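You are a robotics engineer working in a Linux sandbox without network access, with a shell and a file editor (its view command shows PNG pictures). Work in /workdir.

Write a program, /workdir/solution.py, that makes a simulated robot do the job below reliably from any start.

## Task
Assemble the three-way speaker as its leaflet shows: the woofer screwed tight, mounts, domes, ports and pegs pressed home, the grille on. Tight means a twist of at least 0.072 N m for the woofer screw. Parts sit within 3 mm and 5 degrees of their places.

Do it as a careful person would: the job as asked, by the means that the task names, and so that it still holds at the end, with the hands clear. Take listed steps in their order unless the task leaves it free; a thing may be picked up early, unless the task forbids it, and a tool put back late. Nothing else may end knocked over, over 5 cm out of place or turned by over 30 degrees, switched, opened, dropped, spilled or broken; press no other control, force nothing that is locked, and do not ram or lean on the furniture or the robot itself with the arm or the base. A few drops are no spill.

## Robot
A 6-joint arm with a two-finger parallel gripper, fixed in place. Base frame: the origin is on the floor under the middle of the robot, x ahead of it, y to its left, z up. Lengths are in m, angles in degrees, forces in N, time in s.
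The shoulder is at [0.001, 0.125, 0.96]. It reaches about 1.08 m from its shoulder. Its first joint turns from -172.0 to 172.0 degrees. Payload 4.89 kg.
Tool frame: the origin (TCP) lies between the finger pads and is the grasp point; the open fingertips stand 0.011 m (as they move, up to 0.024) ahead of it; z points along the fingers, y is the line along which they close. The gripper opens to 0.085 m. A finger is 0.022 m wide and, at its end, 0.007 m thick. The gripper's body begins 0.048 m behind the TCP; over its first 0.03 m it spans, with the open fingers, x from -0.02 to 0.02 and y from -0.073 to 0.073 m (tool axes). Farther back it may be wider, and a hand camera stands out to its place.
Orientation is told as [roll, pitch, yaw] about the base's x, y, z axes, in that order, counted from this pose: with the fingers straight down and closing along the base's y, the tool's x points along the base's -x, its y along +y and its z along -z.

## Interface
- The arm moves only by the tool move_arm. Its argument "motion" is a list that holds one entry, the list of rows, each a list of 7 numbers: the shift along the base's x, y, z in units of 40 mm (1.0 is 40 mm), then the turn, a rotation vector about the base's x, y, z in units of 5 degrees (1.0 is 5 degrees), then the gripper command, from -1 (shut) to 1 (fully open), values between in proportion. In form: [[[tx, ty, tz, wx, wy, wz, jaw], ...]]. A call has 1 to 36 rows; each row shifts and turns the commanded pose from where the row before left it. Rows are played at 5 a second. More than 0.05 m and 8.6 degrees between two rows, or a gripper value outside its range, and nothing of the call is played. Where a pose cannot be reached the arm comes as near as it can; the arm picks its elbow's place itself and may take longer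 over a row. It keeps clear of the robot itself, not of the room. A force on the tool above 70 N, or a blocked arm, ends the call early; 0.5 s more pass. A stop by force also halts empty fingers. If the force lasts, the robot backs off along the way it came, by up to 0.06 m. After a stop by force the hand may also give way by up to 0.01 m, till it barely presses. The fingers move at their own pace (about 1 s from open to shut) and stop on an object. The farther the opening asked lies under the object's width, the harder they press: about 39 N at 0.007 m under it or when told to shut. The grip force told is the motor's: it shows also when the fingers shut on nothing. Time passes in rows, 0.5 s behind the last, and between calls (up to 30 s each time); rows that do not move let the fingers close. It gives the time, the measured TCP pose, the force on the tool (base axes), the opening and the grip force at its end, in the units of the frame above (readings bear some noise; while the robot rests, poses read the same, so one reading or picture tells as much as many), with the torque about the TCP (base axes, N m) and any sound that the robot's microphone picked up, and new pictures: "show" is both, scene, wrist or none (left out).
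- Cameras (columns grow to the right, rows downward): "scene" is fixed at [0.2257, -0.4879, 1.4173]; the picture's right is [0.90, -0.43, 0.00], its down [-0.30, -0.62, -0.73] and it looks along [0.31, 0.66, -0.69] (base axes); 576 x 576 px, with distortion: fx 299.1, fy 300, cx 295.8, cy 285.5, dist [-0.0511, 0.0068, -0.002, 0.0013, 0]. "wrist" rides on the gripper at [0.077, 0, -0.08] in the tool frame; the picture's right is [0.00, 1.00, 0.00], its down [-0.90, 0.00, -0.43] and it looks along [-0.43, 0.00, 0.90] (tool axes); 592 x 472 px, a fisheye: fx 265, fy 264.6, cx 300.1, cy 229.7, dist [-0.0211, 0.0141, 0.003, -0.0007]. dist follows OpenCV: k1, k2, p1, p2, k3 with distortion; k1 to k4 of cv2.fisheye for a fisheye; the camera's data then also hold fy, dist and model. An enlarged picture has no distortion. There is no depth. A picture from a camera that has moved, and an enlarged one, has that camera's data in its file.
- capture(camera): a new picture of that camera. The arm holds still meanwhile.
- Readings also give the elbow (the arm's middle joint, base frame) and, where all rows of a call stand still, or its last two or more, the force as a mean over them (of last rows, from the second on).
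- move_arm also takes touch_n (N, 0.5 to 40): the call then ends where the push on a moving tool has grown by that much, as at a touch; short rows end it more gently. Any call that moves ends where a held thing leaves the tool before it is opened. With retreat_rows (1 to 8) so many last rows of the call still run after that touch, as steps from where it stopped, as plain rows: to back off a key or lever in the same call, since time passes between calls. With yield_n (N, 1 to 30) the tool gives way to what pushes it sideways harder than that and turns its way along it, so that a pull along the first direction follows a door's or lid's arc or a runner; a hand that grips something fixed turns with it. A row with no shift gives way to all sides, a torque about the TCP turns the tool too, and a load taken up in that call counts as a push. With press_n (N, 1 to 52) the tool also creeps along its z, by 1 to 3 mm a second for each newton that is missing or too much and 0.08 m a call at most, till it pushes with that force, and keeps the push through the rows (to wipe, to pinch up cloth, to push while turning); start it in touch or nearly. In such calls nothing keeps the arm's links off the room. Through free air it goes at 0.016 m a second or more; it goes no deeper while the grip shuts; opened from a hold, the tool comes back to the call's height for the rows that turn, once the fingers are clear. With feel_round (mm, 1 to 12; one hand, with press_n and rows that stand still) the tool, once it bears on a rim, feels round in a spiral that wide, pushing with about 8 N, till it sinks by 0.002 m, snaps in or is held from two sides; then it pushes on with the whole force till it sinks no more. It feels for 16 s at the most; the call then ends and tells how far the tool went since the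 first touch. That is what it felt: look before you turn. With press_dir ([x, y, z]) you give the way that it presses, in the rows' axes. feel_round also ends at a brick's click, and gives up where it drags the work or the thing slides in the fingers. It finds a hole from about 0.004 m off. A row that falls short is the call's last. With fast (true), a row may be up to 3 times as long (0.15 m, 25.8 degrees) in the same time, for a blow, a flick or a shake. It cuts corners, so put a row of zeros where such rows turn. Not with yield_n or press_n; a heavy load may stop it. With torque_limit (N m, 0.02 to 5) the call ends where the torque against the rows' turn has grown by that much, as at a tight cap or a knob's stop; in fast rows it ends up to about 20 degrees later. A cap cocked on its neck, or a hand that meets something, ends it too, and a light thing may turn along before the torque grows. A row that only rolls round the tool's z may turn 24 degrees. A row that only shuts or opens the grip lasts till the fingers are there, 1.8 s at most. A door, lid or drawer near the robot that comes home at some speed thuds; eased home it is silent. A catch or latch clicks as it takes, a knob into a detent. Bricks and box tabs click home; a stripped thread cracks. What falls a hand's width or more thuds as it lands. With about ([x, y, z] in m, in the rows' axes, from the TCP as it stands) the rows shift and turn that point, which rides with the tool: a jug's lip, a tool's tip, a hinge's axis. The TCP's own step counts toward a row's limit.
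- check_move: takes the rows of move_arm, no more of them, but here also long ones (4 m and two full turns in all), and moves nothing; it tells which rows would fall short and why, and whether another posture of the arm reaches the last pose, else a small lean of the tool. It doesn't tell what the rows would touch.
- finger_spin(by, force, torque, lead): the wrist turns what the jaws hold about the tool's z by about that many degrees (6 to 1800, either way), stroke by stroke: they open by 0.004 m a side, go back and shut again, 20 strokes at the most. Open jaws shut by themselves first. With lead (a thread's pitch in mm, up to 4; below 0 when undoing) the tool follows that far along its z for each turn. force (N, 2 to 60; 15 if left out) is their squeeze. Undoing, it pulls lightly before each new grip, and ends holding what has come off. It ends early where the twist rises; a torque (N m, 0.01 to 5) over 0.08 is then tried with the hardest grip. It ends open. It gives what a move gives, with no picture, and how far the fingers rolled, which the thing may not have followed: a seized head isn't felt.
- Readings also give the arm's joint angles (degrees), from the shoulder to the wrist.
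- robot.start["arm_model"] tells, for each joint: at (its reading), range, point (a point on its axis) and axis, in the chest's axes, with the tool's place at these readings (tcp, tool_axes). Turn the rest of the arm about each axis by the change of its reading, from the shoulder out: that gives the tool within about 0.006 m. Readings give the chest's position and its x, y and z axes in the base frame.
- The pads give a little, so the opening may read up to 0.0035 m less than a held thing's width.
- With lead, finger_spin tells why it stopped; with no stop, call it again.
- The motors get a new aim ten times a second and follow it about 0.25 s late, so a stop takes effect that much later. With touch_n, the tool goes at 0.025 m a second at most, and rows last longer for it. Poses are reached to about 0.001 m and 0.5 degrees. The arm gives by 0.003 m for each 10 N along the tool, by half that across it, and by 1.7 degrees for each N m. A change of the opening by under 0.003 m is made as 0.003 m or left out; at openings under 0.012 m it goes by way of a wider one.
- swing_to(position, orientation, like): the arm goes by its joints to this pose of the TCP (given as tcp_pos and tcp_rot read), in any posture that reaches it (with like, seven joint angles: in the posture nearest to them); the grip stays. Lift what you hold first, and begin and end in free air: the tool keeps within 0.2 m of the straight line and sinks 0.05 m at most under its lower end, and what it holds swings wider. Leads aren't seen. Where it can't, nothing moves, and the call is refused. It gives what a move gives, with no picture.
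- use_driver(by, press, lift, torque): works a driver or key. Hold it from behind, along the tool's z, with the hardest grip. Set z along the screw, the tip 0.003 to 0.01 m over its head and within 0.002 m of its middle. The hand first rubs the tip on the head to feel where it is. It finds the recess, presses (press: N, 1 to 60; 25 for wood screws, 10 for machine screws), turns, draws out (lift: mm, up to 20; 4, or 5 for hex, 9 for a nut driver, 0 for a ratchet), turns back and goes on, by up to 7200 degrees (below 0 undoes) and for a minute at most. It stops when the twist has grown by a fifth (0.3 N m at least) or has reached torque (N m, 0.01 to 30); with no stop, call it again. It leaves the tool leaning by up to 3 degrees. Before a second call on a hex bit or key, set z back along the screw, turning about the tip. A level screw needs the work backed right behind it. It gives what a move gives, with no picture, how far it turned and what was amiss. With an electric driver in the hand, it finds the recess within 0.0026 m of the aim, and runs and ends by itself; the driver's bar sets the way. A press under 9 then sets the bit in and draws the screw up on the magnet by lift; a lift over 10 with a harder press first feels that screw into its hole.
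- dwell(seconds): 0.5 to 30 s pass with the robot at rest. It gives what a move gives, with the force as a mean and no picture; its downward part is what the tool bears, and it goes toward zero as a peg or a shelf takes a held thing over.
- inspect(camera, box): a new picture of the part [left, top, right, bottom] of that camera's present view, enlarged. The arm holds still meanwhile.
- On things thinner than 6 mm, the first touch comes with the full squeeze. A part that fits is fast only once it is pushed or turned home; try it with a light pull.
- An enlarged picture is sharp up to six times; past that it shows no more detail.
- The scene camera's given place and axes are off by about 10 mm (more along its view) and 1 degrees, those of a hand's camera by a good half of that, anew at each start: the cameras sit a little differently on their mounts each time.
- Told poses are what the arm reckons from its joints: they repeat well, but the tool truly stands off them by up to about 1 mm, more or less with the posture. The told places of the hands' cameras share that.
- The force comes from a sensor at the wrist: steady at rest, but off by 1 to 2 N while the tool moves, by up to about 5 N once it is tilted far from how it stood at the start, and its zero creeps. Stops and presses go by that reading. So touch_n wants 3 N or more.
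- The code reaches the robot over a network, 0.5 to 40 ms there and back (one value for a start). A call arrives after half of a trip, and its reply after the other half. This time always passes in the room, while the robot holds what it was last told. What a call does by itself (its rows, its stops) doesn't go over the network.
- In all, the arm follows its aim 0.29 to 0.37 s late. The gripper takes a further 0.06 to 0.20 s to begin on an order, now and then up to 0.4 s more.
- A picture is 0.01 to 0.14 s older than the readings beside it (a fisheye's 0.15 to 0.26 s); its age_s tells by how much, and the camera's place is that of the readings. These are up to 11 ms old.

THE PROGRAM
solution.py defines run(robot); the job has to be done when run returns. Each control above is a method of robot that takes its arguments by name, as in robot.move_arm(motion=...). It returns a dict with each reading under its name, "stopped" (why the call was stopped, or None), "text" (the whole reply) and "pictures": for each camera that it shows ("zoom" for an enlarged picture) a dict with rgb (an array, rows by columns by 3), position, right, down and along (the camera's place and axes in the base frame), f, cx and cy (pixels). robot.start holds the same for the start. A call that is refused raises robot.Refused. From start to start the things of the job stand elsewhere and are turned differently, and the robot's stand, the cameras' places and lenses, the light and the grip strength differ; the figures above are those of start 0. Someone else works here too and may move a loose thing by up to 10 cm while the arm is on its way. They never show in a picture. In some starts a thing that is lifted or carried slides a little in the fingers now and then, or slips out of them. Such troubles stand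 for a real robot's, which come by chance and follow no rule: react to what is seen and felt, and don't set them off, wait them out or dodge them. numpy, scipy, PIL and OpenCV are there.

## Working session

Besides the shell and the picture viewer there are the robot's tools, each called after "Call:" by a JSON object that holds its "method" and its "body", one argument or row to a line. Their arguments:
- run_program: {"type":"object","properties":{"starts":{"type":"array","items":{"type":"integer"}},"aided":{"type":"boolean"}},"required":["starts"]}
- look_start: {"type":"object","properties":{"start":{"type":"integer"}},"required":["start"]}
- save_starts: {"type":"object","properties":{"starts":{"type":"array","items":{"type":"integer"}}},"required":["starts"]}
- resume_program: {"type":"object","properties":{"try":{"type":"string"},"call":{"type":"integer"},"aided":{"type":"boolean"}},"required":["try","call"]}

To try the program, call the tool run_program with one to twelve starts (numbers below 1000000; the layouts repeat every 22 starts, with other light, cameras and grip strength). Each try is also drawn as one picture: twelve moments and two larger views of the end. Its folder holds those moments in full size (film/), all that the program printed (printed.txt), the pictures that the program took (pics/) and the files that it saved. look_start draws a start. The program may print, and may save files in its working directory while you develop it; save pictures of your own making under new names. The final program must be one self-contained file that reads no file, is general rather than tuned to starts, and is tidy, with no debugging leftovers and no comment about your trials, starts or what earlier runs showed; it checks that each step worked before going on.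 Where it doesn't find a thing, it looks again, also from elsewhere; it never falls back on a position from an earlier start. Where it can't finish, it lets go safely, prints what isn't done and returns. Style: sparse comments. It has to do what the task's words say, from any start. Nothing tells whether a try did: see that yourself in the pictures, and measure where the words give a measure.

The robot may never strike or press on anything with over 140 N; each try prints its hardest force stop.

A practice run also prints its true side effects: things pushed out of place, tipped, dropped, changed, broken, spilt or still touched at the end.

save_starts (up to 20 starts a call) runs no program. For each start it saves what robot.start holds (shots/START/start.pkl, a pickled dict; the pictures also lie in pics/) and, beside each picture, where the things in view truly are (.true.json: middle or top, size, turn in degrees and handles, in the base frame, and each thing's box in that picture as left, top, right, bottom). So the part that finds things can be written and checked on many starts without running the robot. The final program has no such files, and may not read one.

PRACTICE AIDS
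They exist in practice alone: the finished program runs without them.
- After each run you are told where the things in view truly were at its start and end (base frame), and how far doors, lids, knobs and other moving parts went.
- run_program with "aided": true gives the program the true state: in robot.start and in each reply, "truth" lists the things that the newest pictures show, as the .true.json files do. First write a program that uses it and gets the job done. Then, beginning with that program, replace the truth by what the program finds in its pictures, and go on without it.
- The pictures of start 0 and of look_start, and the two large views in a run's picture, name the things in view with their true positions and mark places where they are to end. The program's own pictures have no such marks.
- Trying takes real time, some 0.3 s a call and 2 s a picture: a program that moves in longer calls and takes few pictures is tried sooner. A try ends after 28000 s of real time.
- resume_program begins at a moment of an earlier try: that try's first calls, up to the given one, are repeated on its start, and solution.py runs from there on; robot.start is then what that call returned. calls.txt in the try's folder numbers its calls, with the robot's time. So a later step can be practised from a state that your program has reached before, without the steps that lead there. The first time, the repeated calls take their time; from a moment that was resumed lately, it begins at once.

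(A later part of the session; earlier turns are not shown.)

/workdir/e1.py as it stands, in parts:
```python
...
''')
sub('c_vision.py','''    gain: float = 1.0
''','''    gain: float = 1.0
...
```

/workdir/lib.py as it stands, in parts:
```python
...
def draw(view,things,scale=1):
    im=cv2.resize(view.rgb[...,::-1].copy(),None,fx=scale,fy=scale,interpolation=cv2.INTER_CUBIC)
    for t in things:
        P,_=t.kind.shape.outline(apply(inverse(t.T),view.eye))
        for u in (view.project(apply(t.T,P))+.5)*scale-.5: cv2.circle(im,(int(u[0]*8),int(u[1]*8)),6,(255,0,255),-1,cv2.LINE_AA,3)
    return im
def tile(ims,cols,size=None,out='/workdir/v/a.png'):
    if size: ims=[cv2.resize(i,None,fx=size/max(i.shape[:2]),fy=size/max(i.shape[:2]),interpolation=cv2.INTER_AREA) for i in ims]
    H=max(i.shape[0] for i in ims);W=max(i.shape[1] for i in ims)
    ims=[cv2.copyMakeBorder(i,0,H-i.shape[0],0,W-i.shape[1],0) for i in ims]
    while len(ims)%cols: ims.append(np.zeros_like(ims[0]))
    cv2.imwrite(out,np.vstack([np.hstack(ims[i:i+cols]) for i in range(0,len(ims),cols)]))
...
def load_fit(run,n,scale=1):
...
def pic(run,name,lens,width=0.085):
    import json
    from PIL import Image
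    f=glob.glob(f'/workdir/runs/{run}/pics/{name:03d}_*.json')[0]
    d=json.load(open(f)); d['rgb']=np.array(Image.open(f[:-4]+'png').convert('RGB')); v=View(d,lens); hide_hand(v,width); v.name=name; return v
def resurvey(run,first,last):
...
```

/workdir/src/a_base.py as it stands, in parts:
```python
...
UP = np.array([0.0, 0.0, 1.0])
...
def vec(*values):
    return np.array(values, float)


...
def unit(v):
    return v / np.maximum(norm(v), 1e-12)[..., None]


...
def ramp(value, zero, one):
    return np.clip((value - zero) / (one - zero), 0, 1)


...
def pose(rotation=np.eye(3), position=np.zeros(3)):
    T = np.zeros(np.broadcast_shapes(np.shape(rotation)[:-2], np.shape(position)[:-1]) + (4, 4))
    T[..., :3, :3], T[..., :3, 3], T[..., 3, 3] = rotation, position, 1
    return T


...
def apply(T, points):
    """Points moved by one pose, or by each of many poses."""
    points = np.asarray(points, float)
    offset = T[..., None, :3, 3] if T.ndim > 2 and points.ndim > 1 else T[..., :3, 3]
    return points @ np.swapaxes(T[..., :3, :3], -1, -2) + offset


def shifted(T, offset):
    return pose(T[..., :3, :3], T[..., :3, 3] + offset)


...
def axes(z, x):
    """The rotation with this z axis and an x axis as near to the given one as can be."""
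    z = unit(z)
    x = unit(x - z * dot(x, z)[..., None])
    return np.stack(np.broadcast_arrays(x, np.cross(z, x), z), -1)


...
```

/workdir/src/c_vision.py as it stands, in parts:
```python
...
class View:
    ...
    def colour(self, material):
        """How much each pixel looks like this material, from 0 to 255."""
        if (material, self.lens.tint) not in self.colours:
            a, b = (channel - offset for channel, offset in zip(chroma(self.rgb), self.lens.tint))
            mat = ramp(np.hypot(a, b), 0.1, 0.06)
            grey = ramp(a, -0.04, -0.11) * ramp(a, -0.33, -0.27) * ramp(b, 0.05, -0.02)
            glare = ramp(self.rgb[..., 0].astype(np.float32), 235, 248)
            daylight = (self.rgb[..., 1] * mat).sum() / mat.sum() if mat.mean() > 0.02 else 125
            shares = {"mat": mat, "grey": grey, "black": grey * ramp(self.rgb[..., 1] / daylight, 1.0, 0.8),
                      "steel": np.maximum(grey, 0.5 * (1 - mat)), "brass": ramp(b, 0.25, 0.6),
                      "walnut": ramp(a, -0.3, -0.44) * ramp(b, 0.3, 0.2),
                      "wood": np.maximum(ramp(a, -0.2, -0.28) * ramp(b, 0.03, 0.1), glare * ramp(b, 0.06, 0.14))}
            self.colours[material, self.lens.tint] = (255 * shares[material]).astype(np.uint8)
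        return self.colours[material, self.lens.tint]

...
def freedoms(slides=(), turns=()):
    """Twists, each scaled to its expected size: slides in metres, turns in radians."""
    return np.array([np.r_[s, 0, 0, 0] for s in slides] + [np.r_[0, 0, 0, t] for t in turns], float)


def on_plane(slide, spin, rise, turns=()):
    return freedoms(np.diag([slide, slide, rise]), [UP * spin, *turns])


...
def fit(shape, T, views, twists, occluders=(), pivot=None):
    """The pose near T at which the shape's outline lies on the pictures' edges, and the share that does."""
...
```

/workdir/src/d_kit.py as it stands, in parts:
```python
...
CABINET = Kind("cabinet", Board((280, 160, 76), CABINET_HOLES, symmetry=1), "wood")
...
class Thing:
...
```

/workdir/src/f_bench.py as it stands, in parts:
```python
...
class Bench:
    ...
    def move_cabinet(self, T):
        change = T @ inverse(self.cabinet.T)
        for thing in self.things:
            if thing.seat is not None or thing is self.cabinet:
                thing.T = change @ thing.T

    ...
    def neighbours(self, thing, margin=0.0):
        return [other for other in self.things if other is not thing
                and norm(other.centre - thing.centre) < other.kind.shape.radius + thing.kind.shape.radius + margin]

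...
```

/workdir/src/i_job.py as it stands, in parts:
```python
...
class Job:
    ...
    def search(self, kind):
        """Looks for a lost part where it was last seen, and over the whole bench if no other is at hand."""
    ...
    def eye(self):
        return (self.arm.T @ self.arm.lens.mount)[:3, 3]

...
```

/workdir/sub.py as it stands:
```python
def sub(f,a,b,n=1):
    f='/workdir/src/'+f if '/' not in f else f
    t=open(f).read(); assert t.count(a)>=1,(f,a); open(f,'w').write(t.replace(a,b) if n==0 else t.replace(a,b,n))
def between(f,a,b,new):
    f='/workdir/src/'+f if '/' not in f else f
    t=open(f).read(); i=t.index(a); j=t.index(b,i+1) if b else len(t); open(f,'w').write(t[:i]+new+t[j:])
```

```bash
cd /workdir && grep -n "drop\|TROUBLE\|touch" runs/042_start31/log.txt | cut -c1-200 | head -40; python3 - <<'EOF'
import cv2,re,numpy as np
ns=[int(re.search(r'#(\d+)',l).group(1)) for l in open('/workdir/runs/042_start31/log.txt') if ' drop ' in l]
ims=[cv2.imread(f'/workdir/runs/042_start31/f{n:03d}.jpg') for n in ns]
W=max(i.shape[1] for i in ims)
ims=[cv2.resize(cv2.copyMakeBorder(i,0,0,0,W-i.shape[1],0),None,fx=.3,fy=.3,interpolation=cv2.INTER_AREA) for i in ims]
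cv2.imwrite('/workdir/v/m.jpg',np.hstack([np.vstack(ims[:5]),np.vstack(ims[5:])]))
EOF
```

```text
7: 200.2   193    #3 drop screw q 0 d [0. 0. 0.] rot [0. 0. 0.]
14: 266.5   279    #6 drop screw q 0 d [0. 0. 0.] rot [0. 0. 0.]
17: 278.4   291    move {'touch_n': 4} | stopped in row 10: touch |  F [-1.1, -0.3, 1.0] err [ 0.01 -0.11  1.03]
22: 326.9   357    #9 drop screw q 0 d [0. 0. 0.] rot [0. 0. 0.]
29: 386.6   449    #12 drop screw q 0 d [0. 0. 0.] rot [0. 0. 0.]
33: 417.9   492    #14 drop midrange mount q 0 d [0. 0. 0.] rot [0. 0. 0.]
40: 479.4   565    #17 drop port q 0 d [0. 0. 0.] rot [0. 0. 0.]
51: 553.1   669    #22 drop port q 0 d [0. 0. 0.] rot [0. 0. 0.]
55: 595.1   725    #24 drop peg q 0 d [0. 0. 0.] rot [0. 0. 0.]
59: 632.4   786    #26 drop peg q 0 d [0. 0. 0.] rot [0. 0. 0.]
63: 660.9   829    #28 drop peg q 0 d [0. 0. 0.] rot [0. 0. 0.]
```

View /workdir/v/m.jpg

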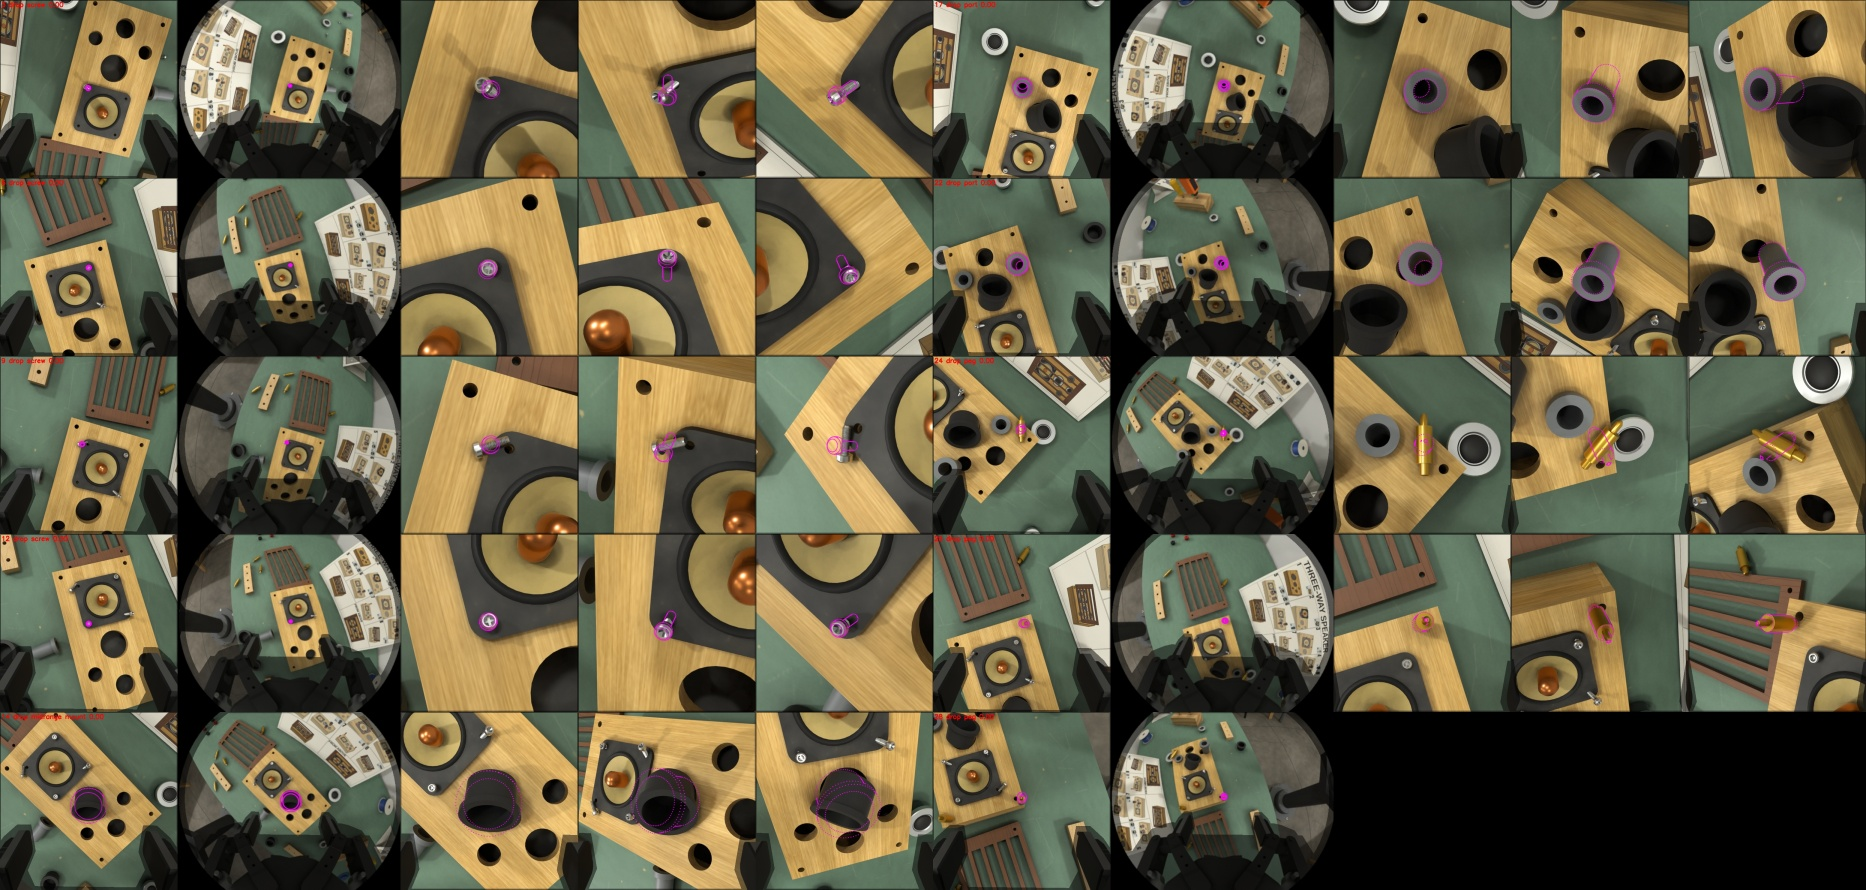

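```bash
cd /workdir && cat > t68.py <<'EOF'
from lib import *
ims=[]
for n,mat in ((3,'steel'),(9,'steel'),(14,'black'),(22,'grey')):
    d,b,t,views=load_fit('runs/042_start31',n)
    for v in (views[0],views[2],views[3]):
        ims+=[v.rgb[...,::-1].copy(),cv2.cvtColor(v.colour(mat),cv2.COLOR_GRAY2BGR)]
tile(ims,6,320)
EOF
python3 t68.py; sed -n 40,52p runs/042_start31/log.txt | cut -c1-220
```

```text
 479.4   565    #17 drop port q 0 d [0. 0. 0.] rot [0. 0. 0.]
 479.4   571 plan port direct False cost 0.13/2.21 grasp 0.00 w 35/46 lean 2>2 r 0.63>0.59 z 733.6
 491.5   584    #18 examine port q 0.81 d [10.74 -9.85  0.  ] rot [-0.    0.   -5.53]
 491.5   590 plan port direct False cost 0.01/2.16 grasp 0.00 w 35/46 lean 2>2 r 0.64>0.59 z 733.6
 499.5   599    #19 examine port q 0.79 d [0.05 0.1  0.  ] rot [0.   0.   0.01]
 505.5   606 grip port width 0.0347 miss [-0.06 -0.28 -0.26] left 0 air 7.997
 516.4   621 plan port direct True cost 0.62/2.08 grasp 0.16 w 35/46 lean 39>45 r 0.59>0.76 z 762.5
 520.7   625    #20 examine port q 0.92 d [4.61 2.52 0.  ] rot [ 0.   -0.   -0.94]
 520.7   626 plan port direct True cost 0.56/2.01 grasp 0.16 w 35/46 lean 39>45 r 0.59>0.76 z 762.5
 523.7   629    #21 examine port q 0.91 d [ 0.   -0.01  0.  ] rot [-0.    0.   -0.02]
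 529.5   635 grip port width 0.0337 miss [-0.18 -0.01  0.29] left 0 air 4.539
 553.1   669    #22 drop port q 0 d [0. 0. 0.] rot [0. 0. 0.]
 553.1   670 plan peg direct True cost 2.21/2.71 grasp 1.10 w 14/25 lean 53>38 r 0.67>0.89 z 788.5
```

View /workdir/v/a.png

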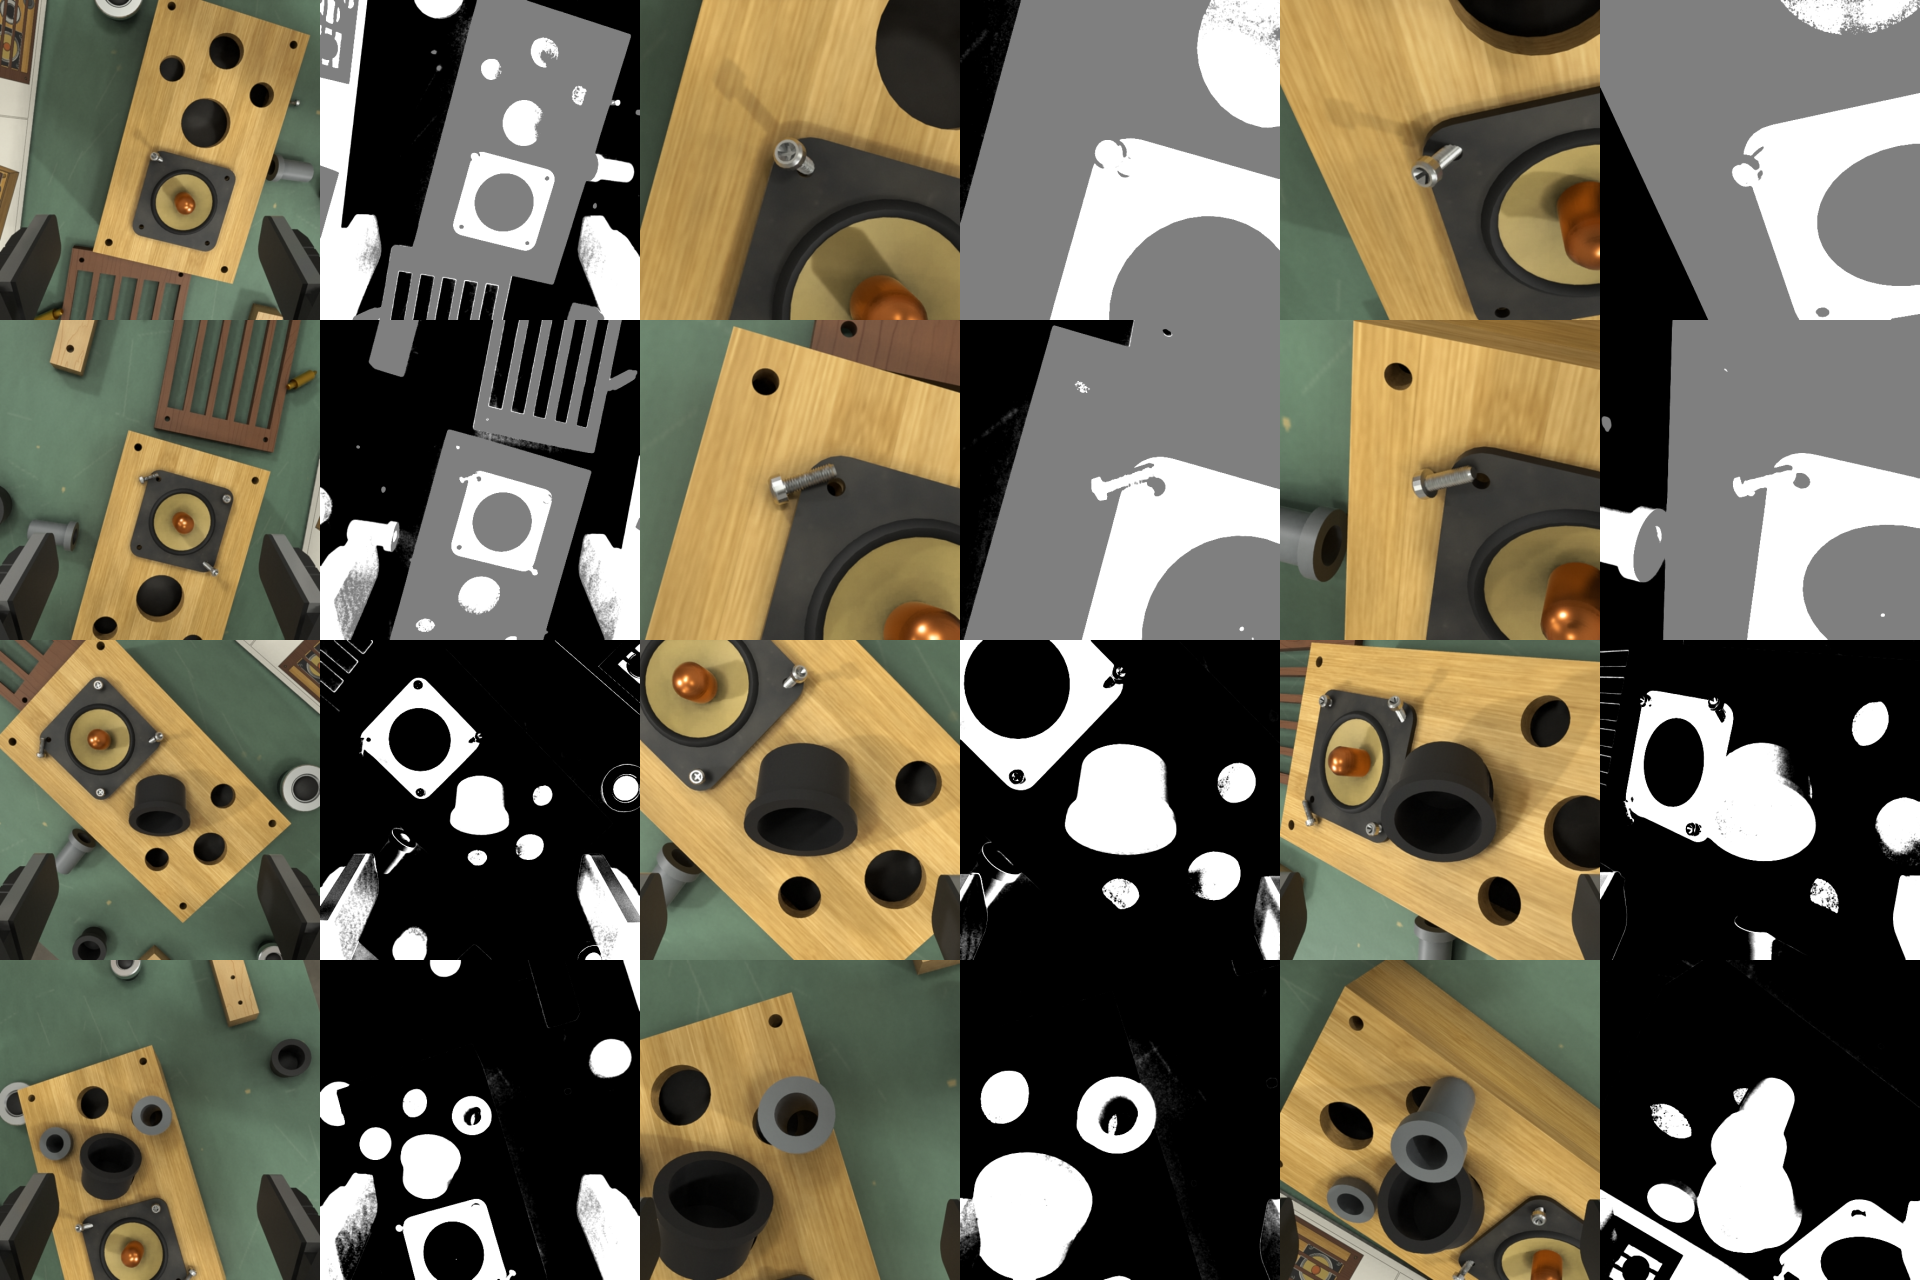

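```bash
cd /workdir && grep -n "def share_of" -A18 src/f_bench.py; cat > t69.py <<'EOF'
from lib import *
run='runs/042_start31'; out={}; ims=[]
for n in (3,6,9,12,14,17,22,24,26):
    d,b,t,views=load_fit(run,n); close=views[2:]; sh=t.kind.shape; t0=time.time(); fits=[]
    if n>=22: b.move_cabinet(fit(CABINET.shape,b.cabinet.T,views[:1],on_plane(.008,.03,.0005))[0])
    r=np.random.default_rng(0)
    for k in range(40):
        z=unit(r.normal(size=3)+UP*0.7) if k else UP
        T=pose(axes(z,vec(1,2,3))); T=shifted(T,t.centre-apply(T,sh.middle))
        fits.append(fit(sh,T,close,freedoms(np.eye(3)*.0015,T[:3,:2].T*.2),b.neighbours(t,.06)))
    T,q=max(fits,key=second); T,q=fit(sh,T,close,freedoms(np.eye(3)*.0005,T[:3,:2].T*.03),b.neighbours(t,.06))
    print(n,t.kind.name,round(q,2),np.round(sorted(f[1] for f in fits)[::-1][:12],2),(apply(T,sh.middle)-t.centre)*1000,T[:3,2],round(time.time()-t0),flush=True)
    out[n]=(T,b.cabinet.T); ims+=[draw(v,[Thing(t.kind,T)]) for v in close]
pickle.dump(out,open('tumbled_truth.pkl','wb')); tile(ims,6,300)
EOF
export OMP_NUM_THREADS=1 OPENBLAS_NUM_THREADS=1; python3 t69.py
```

```text
72:def share_of(material, points, views):
73-    return float(np.median([view.shows(material, points).sum() / max(view.sees(points).sum(), 1) for view in views]))
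74-
75-
76-def match_colour(thing, views, twists):
77-    """The pose near the thing's own at which the most of it has its colour in all the pictures."""
78-    arms, random = thing.skin[::len(thing.skin) // 80 + 1] - thing.centre, np.random.default_rng(0)
79-    states = np.zeros((1, len(twists)))
80-    for scatter in (1, 0.5, 0.25, 0.12):
81-        states = np.repeat(states, 600 // len(states), 0)
82-        states = states + scatter * random.normal(size=states.shape)
83-        moves = states @ twists
84-        points = apply(pose(turn(moves[:, 3:]), thing.centre + moves[:, :3]), arms)
85-        score = sum(np.where(view.sees(points), view.shows(thing.kind.colour, points), 0.7).mean(1) for view in views)
86-        states = states[np.argsort(0.004 * dot(states, states) - score)[:15]]
87-    return twisted(thing.T, states[0] @ twists, thing.centre)
88-
89-
90-class Bench:
3 screw 0.68 [0.69 0.67 0.55 0.55 0.54 0.53 0.49 0.48 0.46 0.39 0.37 0.36] [-0.2462  0.4018 -0.4858] [0.4882 0.2341 0.8408] 4
6 screw 0.63 [0.64 0.6  0.59 0.57 0.57 0.56 0.55 0.55 0.54 0.53 0.53 0.53] [ 0.4464  0.1385 -0.545 ] [-0.0346  0.1209  0.9921] 4
9 screw 0.62 [0.46 0.33 0.33 0.3  0.29 0.28 0.28 0.27 0.27 0.26 0.26 0.24] [ 0.4527  1.2166 -0.9906] [-0.1836 -0.9708 -0.1541] 4
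12 screw 0.65 [0.66 0.65 0.64 0.63 0.63 0.62 0.62 0.6  0.6  0.57 0.57 0.57] [-0.0798  0.9282 -0.8735] [ 0.0189 -0.0418  0.9989] 3
14 midrange mount 0.76 [0.76 0.75 0.74 0.17 0.17 0.17 0.16 0.16 0.16 0.16 0.16 0.16] [ 0.7377  0.5191 -1.2708] [-0.021  -0.7633  0.6457] 6
17 port 0.89 [0.9  0.9  0.9  0.89 0.89 0.89 0.89 0.89 0.88 0.88 0.24 0.23] [ 0.1787  0.9145 -0.963 ] [-0.0027 -0.0014  1.    ] 4
22 port 0.9 [0.9  0.9  0.89 0.89 0.89 0.89 0.89 0.89 0.88 0.88 0.88 0.88] [-0.4133  0.64    0.2211] [-0.0064 -0.0028  1.    ] 5
24 peg 0.83 [0.83 0.83 0.49 0.48 0.25 0.25 0.25 0.24 0.24 0.23 0.23 0.22] [ 0.8565  0.9531 -0.4847] [-0.018   0.9998  0.0014] 4
26 peg 0.82 [0.82 0.81 0.81 0.8  0.8  0.8  0.79 0.43 0.38 0.36 0.29 0.28] [ 0.4524  0.6741 -1.2547] [ 0.0059 -0.0069  1.    ] 4
```

View /workdir/v/a.png

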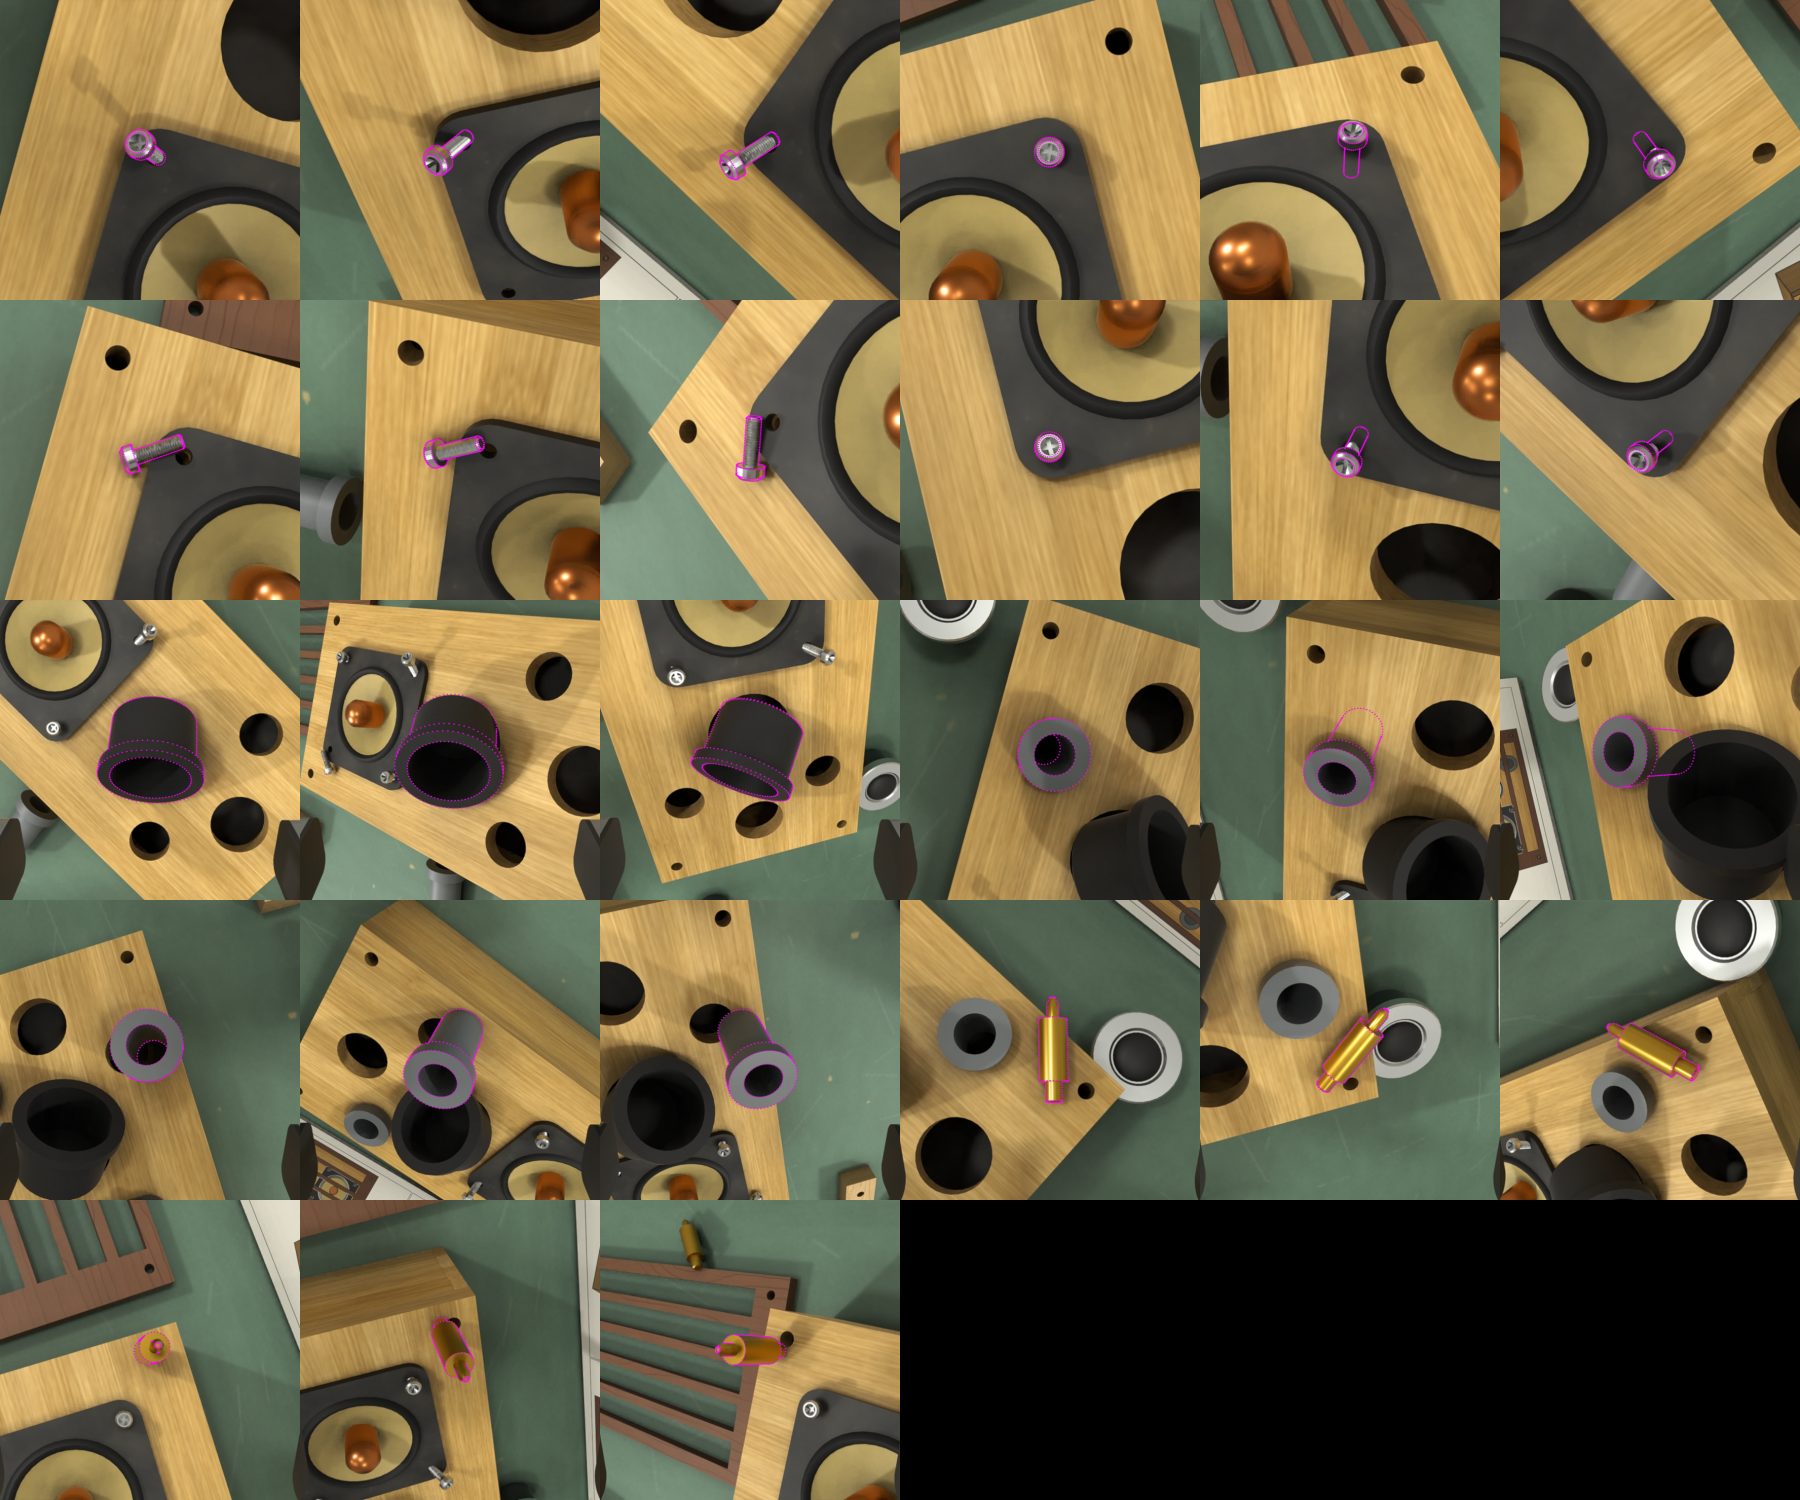

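```bash
cd /workdir && python3 - <<'EOF'
from sub import *
sub('c_vision.py','''            shares = {"mat": mat, "grey": grey, "black": grey * ramp(self.rgb[..., 1] / daylight, 1.0, 0.8),
                      "steel": np.maximum(grey, 0.5 * (1 - mat)), "brass": ramp(b, 0.25, 0.6),
''','''            light = self.rgb[..., 1] / daylight
            shares = {"mat": mat, "grey": grey, "black": grey * ramp(light, 1.0, 0.8),
                      "steel": np.maximum(grey, 0.5 * (1 - mat)), "brass": ramp(b, 0.25, 0.6),
                      "sheen": ramp(a, -0.04, -0.11) * ramp(b, 0.15, 0.05) * ramp(light, 0.65, 0.85),
''')
EOF
cat > t68.py <<'EOF'
from lib import *
ims=[]
for n,mat in ((3,'sheen'),(9,'sheen'),(24,'brass'),(26,'brass')):
    d,b,t,views=load_fit('runs/042_start31',n)
    for v in (views[0],views[2],views[3]):
        ims+=[v.rgb[...,::-1].copy(),cv2.cvtColor(v.colour(mat),cv2.COLOR_GRAY2BGR)]
b,lens,views=resurvey('041_start101',9,80)
for n,mat in ((945,'sheen'),(945,'brass'),(274,'sheen')):
    v=pic('041_start101',n,lens); ims+=[v.rgb[...,::-1].copy(),cv2.cvtColor(v.colour(mat),cv2.COLOR_GRAY2BGR)]
tile(ims,6,320)
EOF
python3 t68.py
```

```text
(no output)
```

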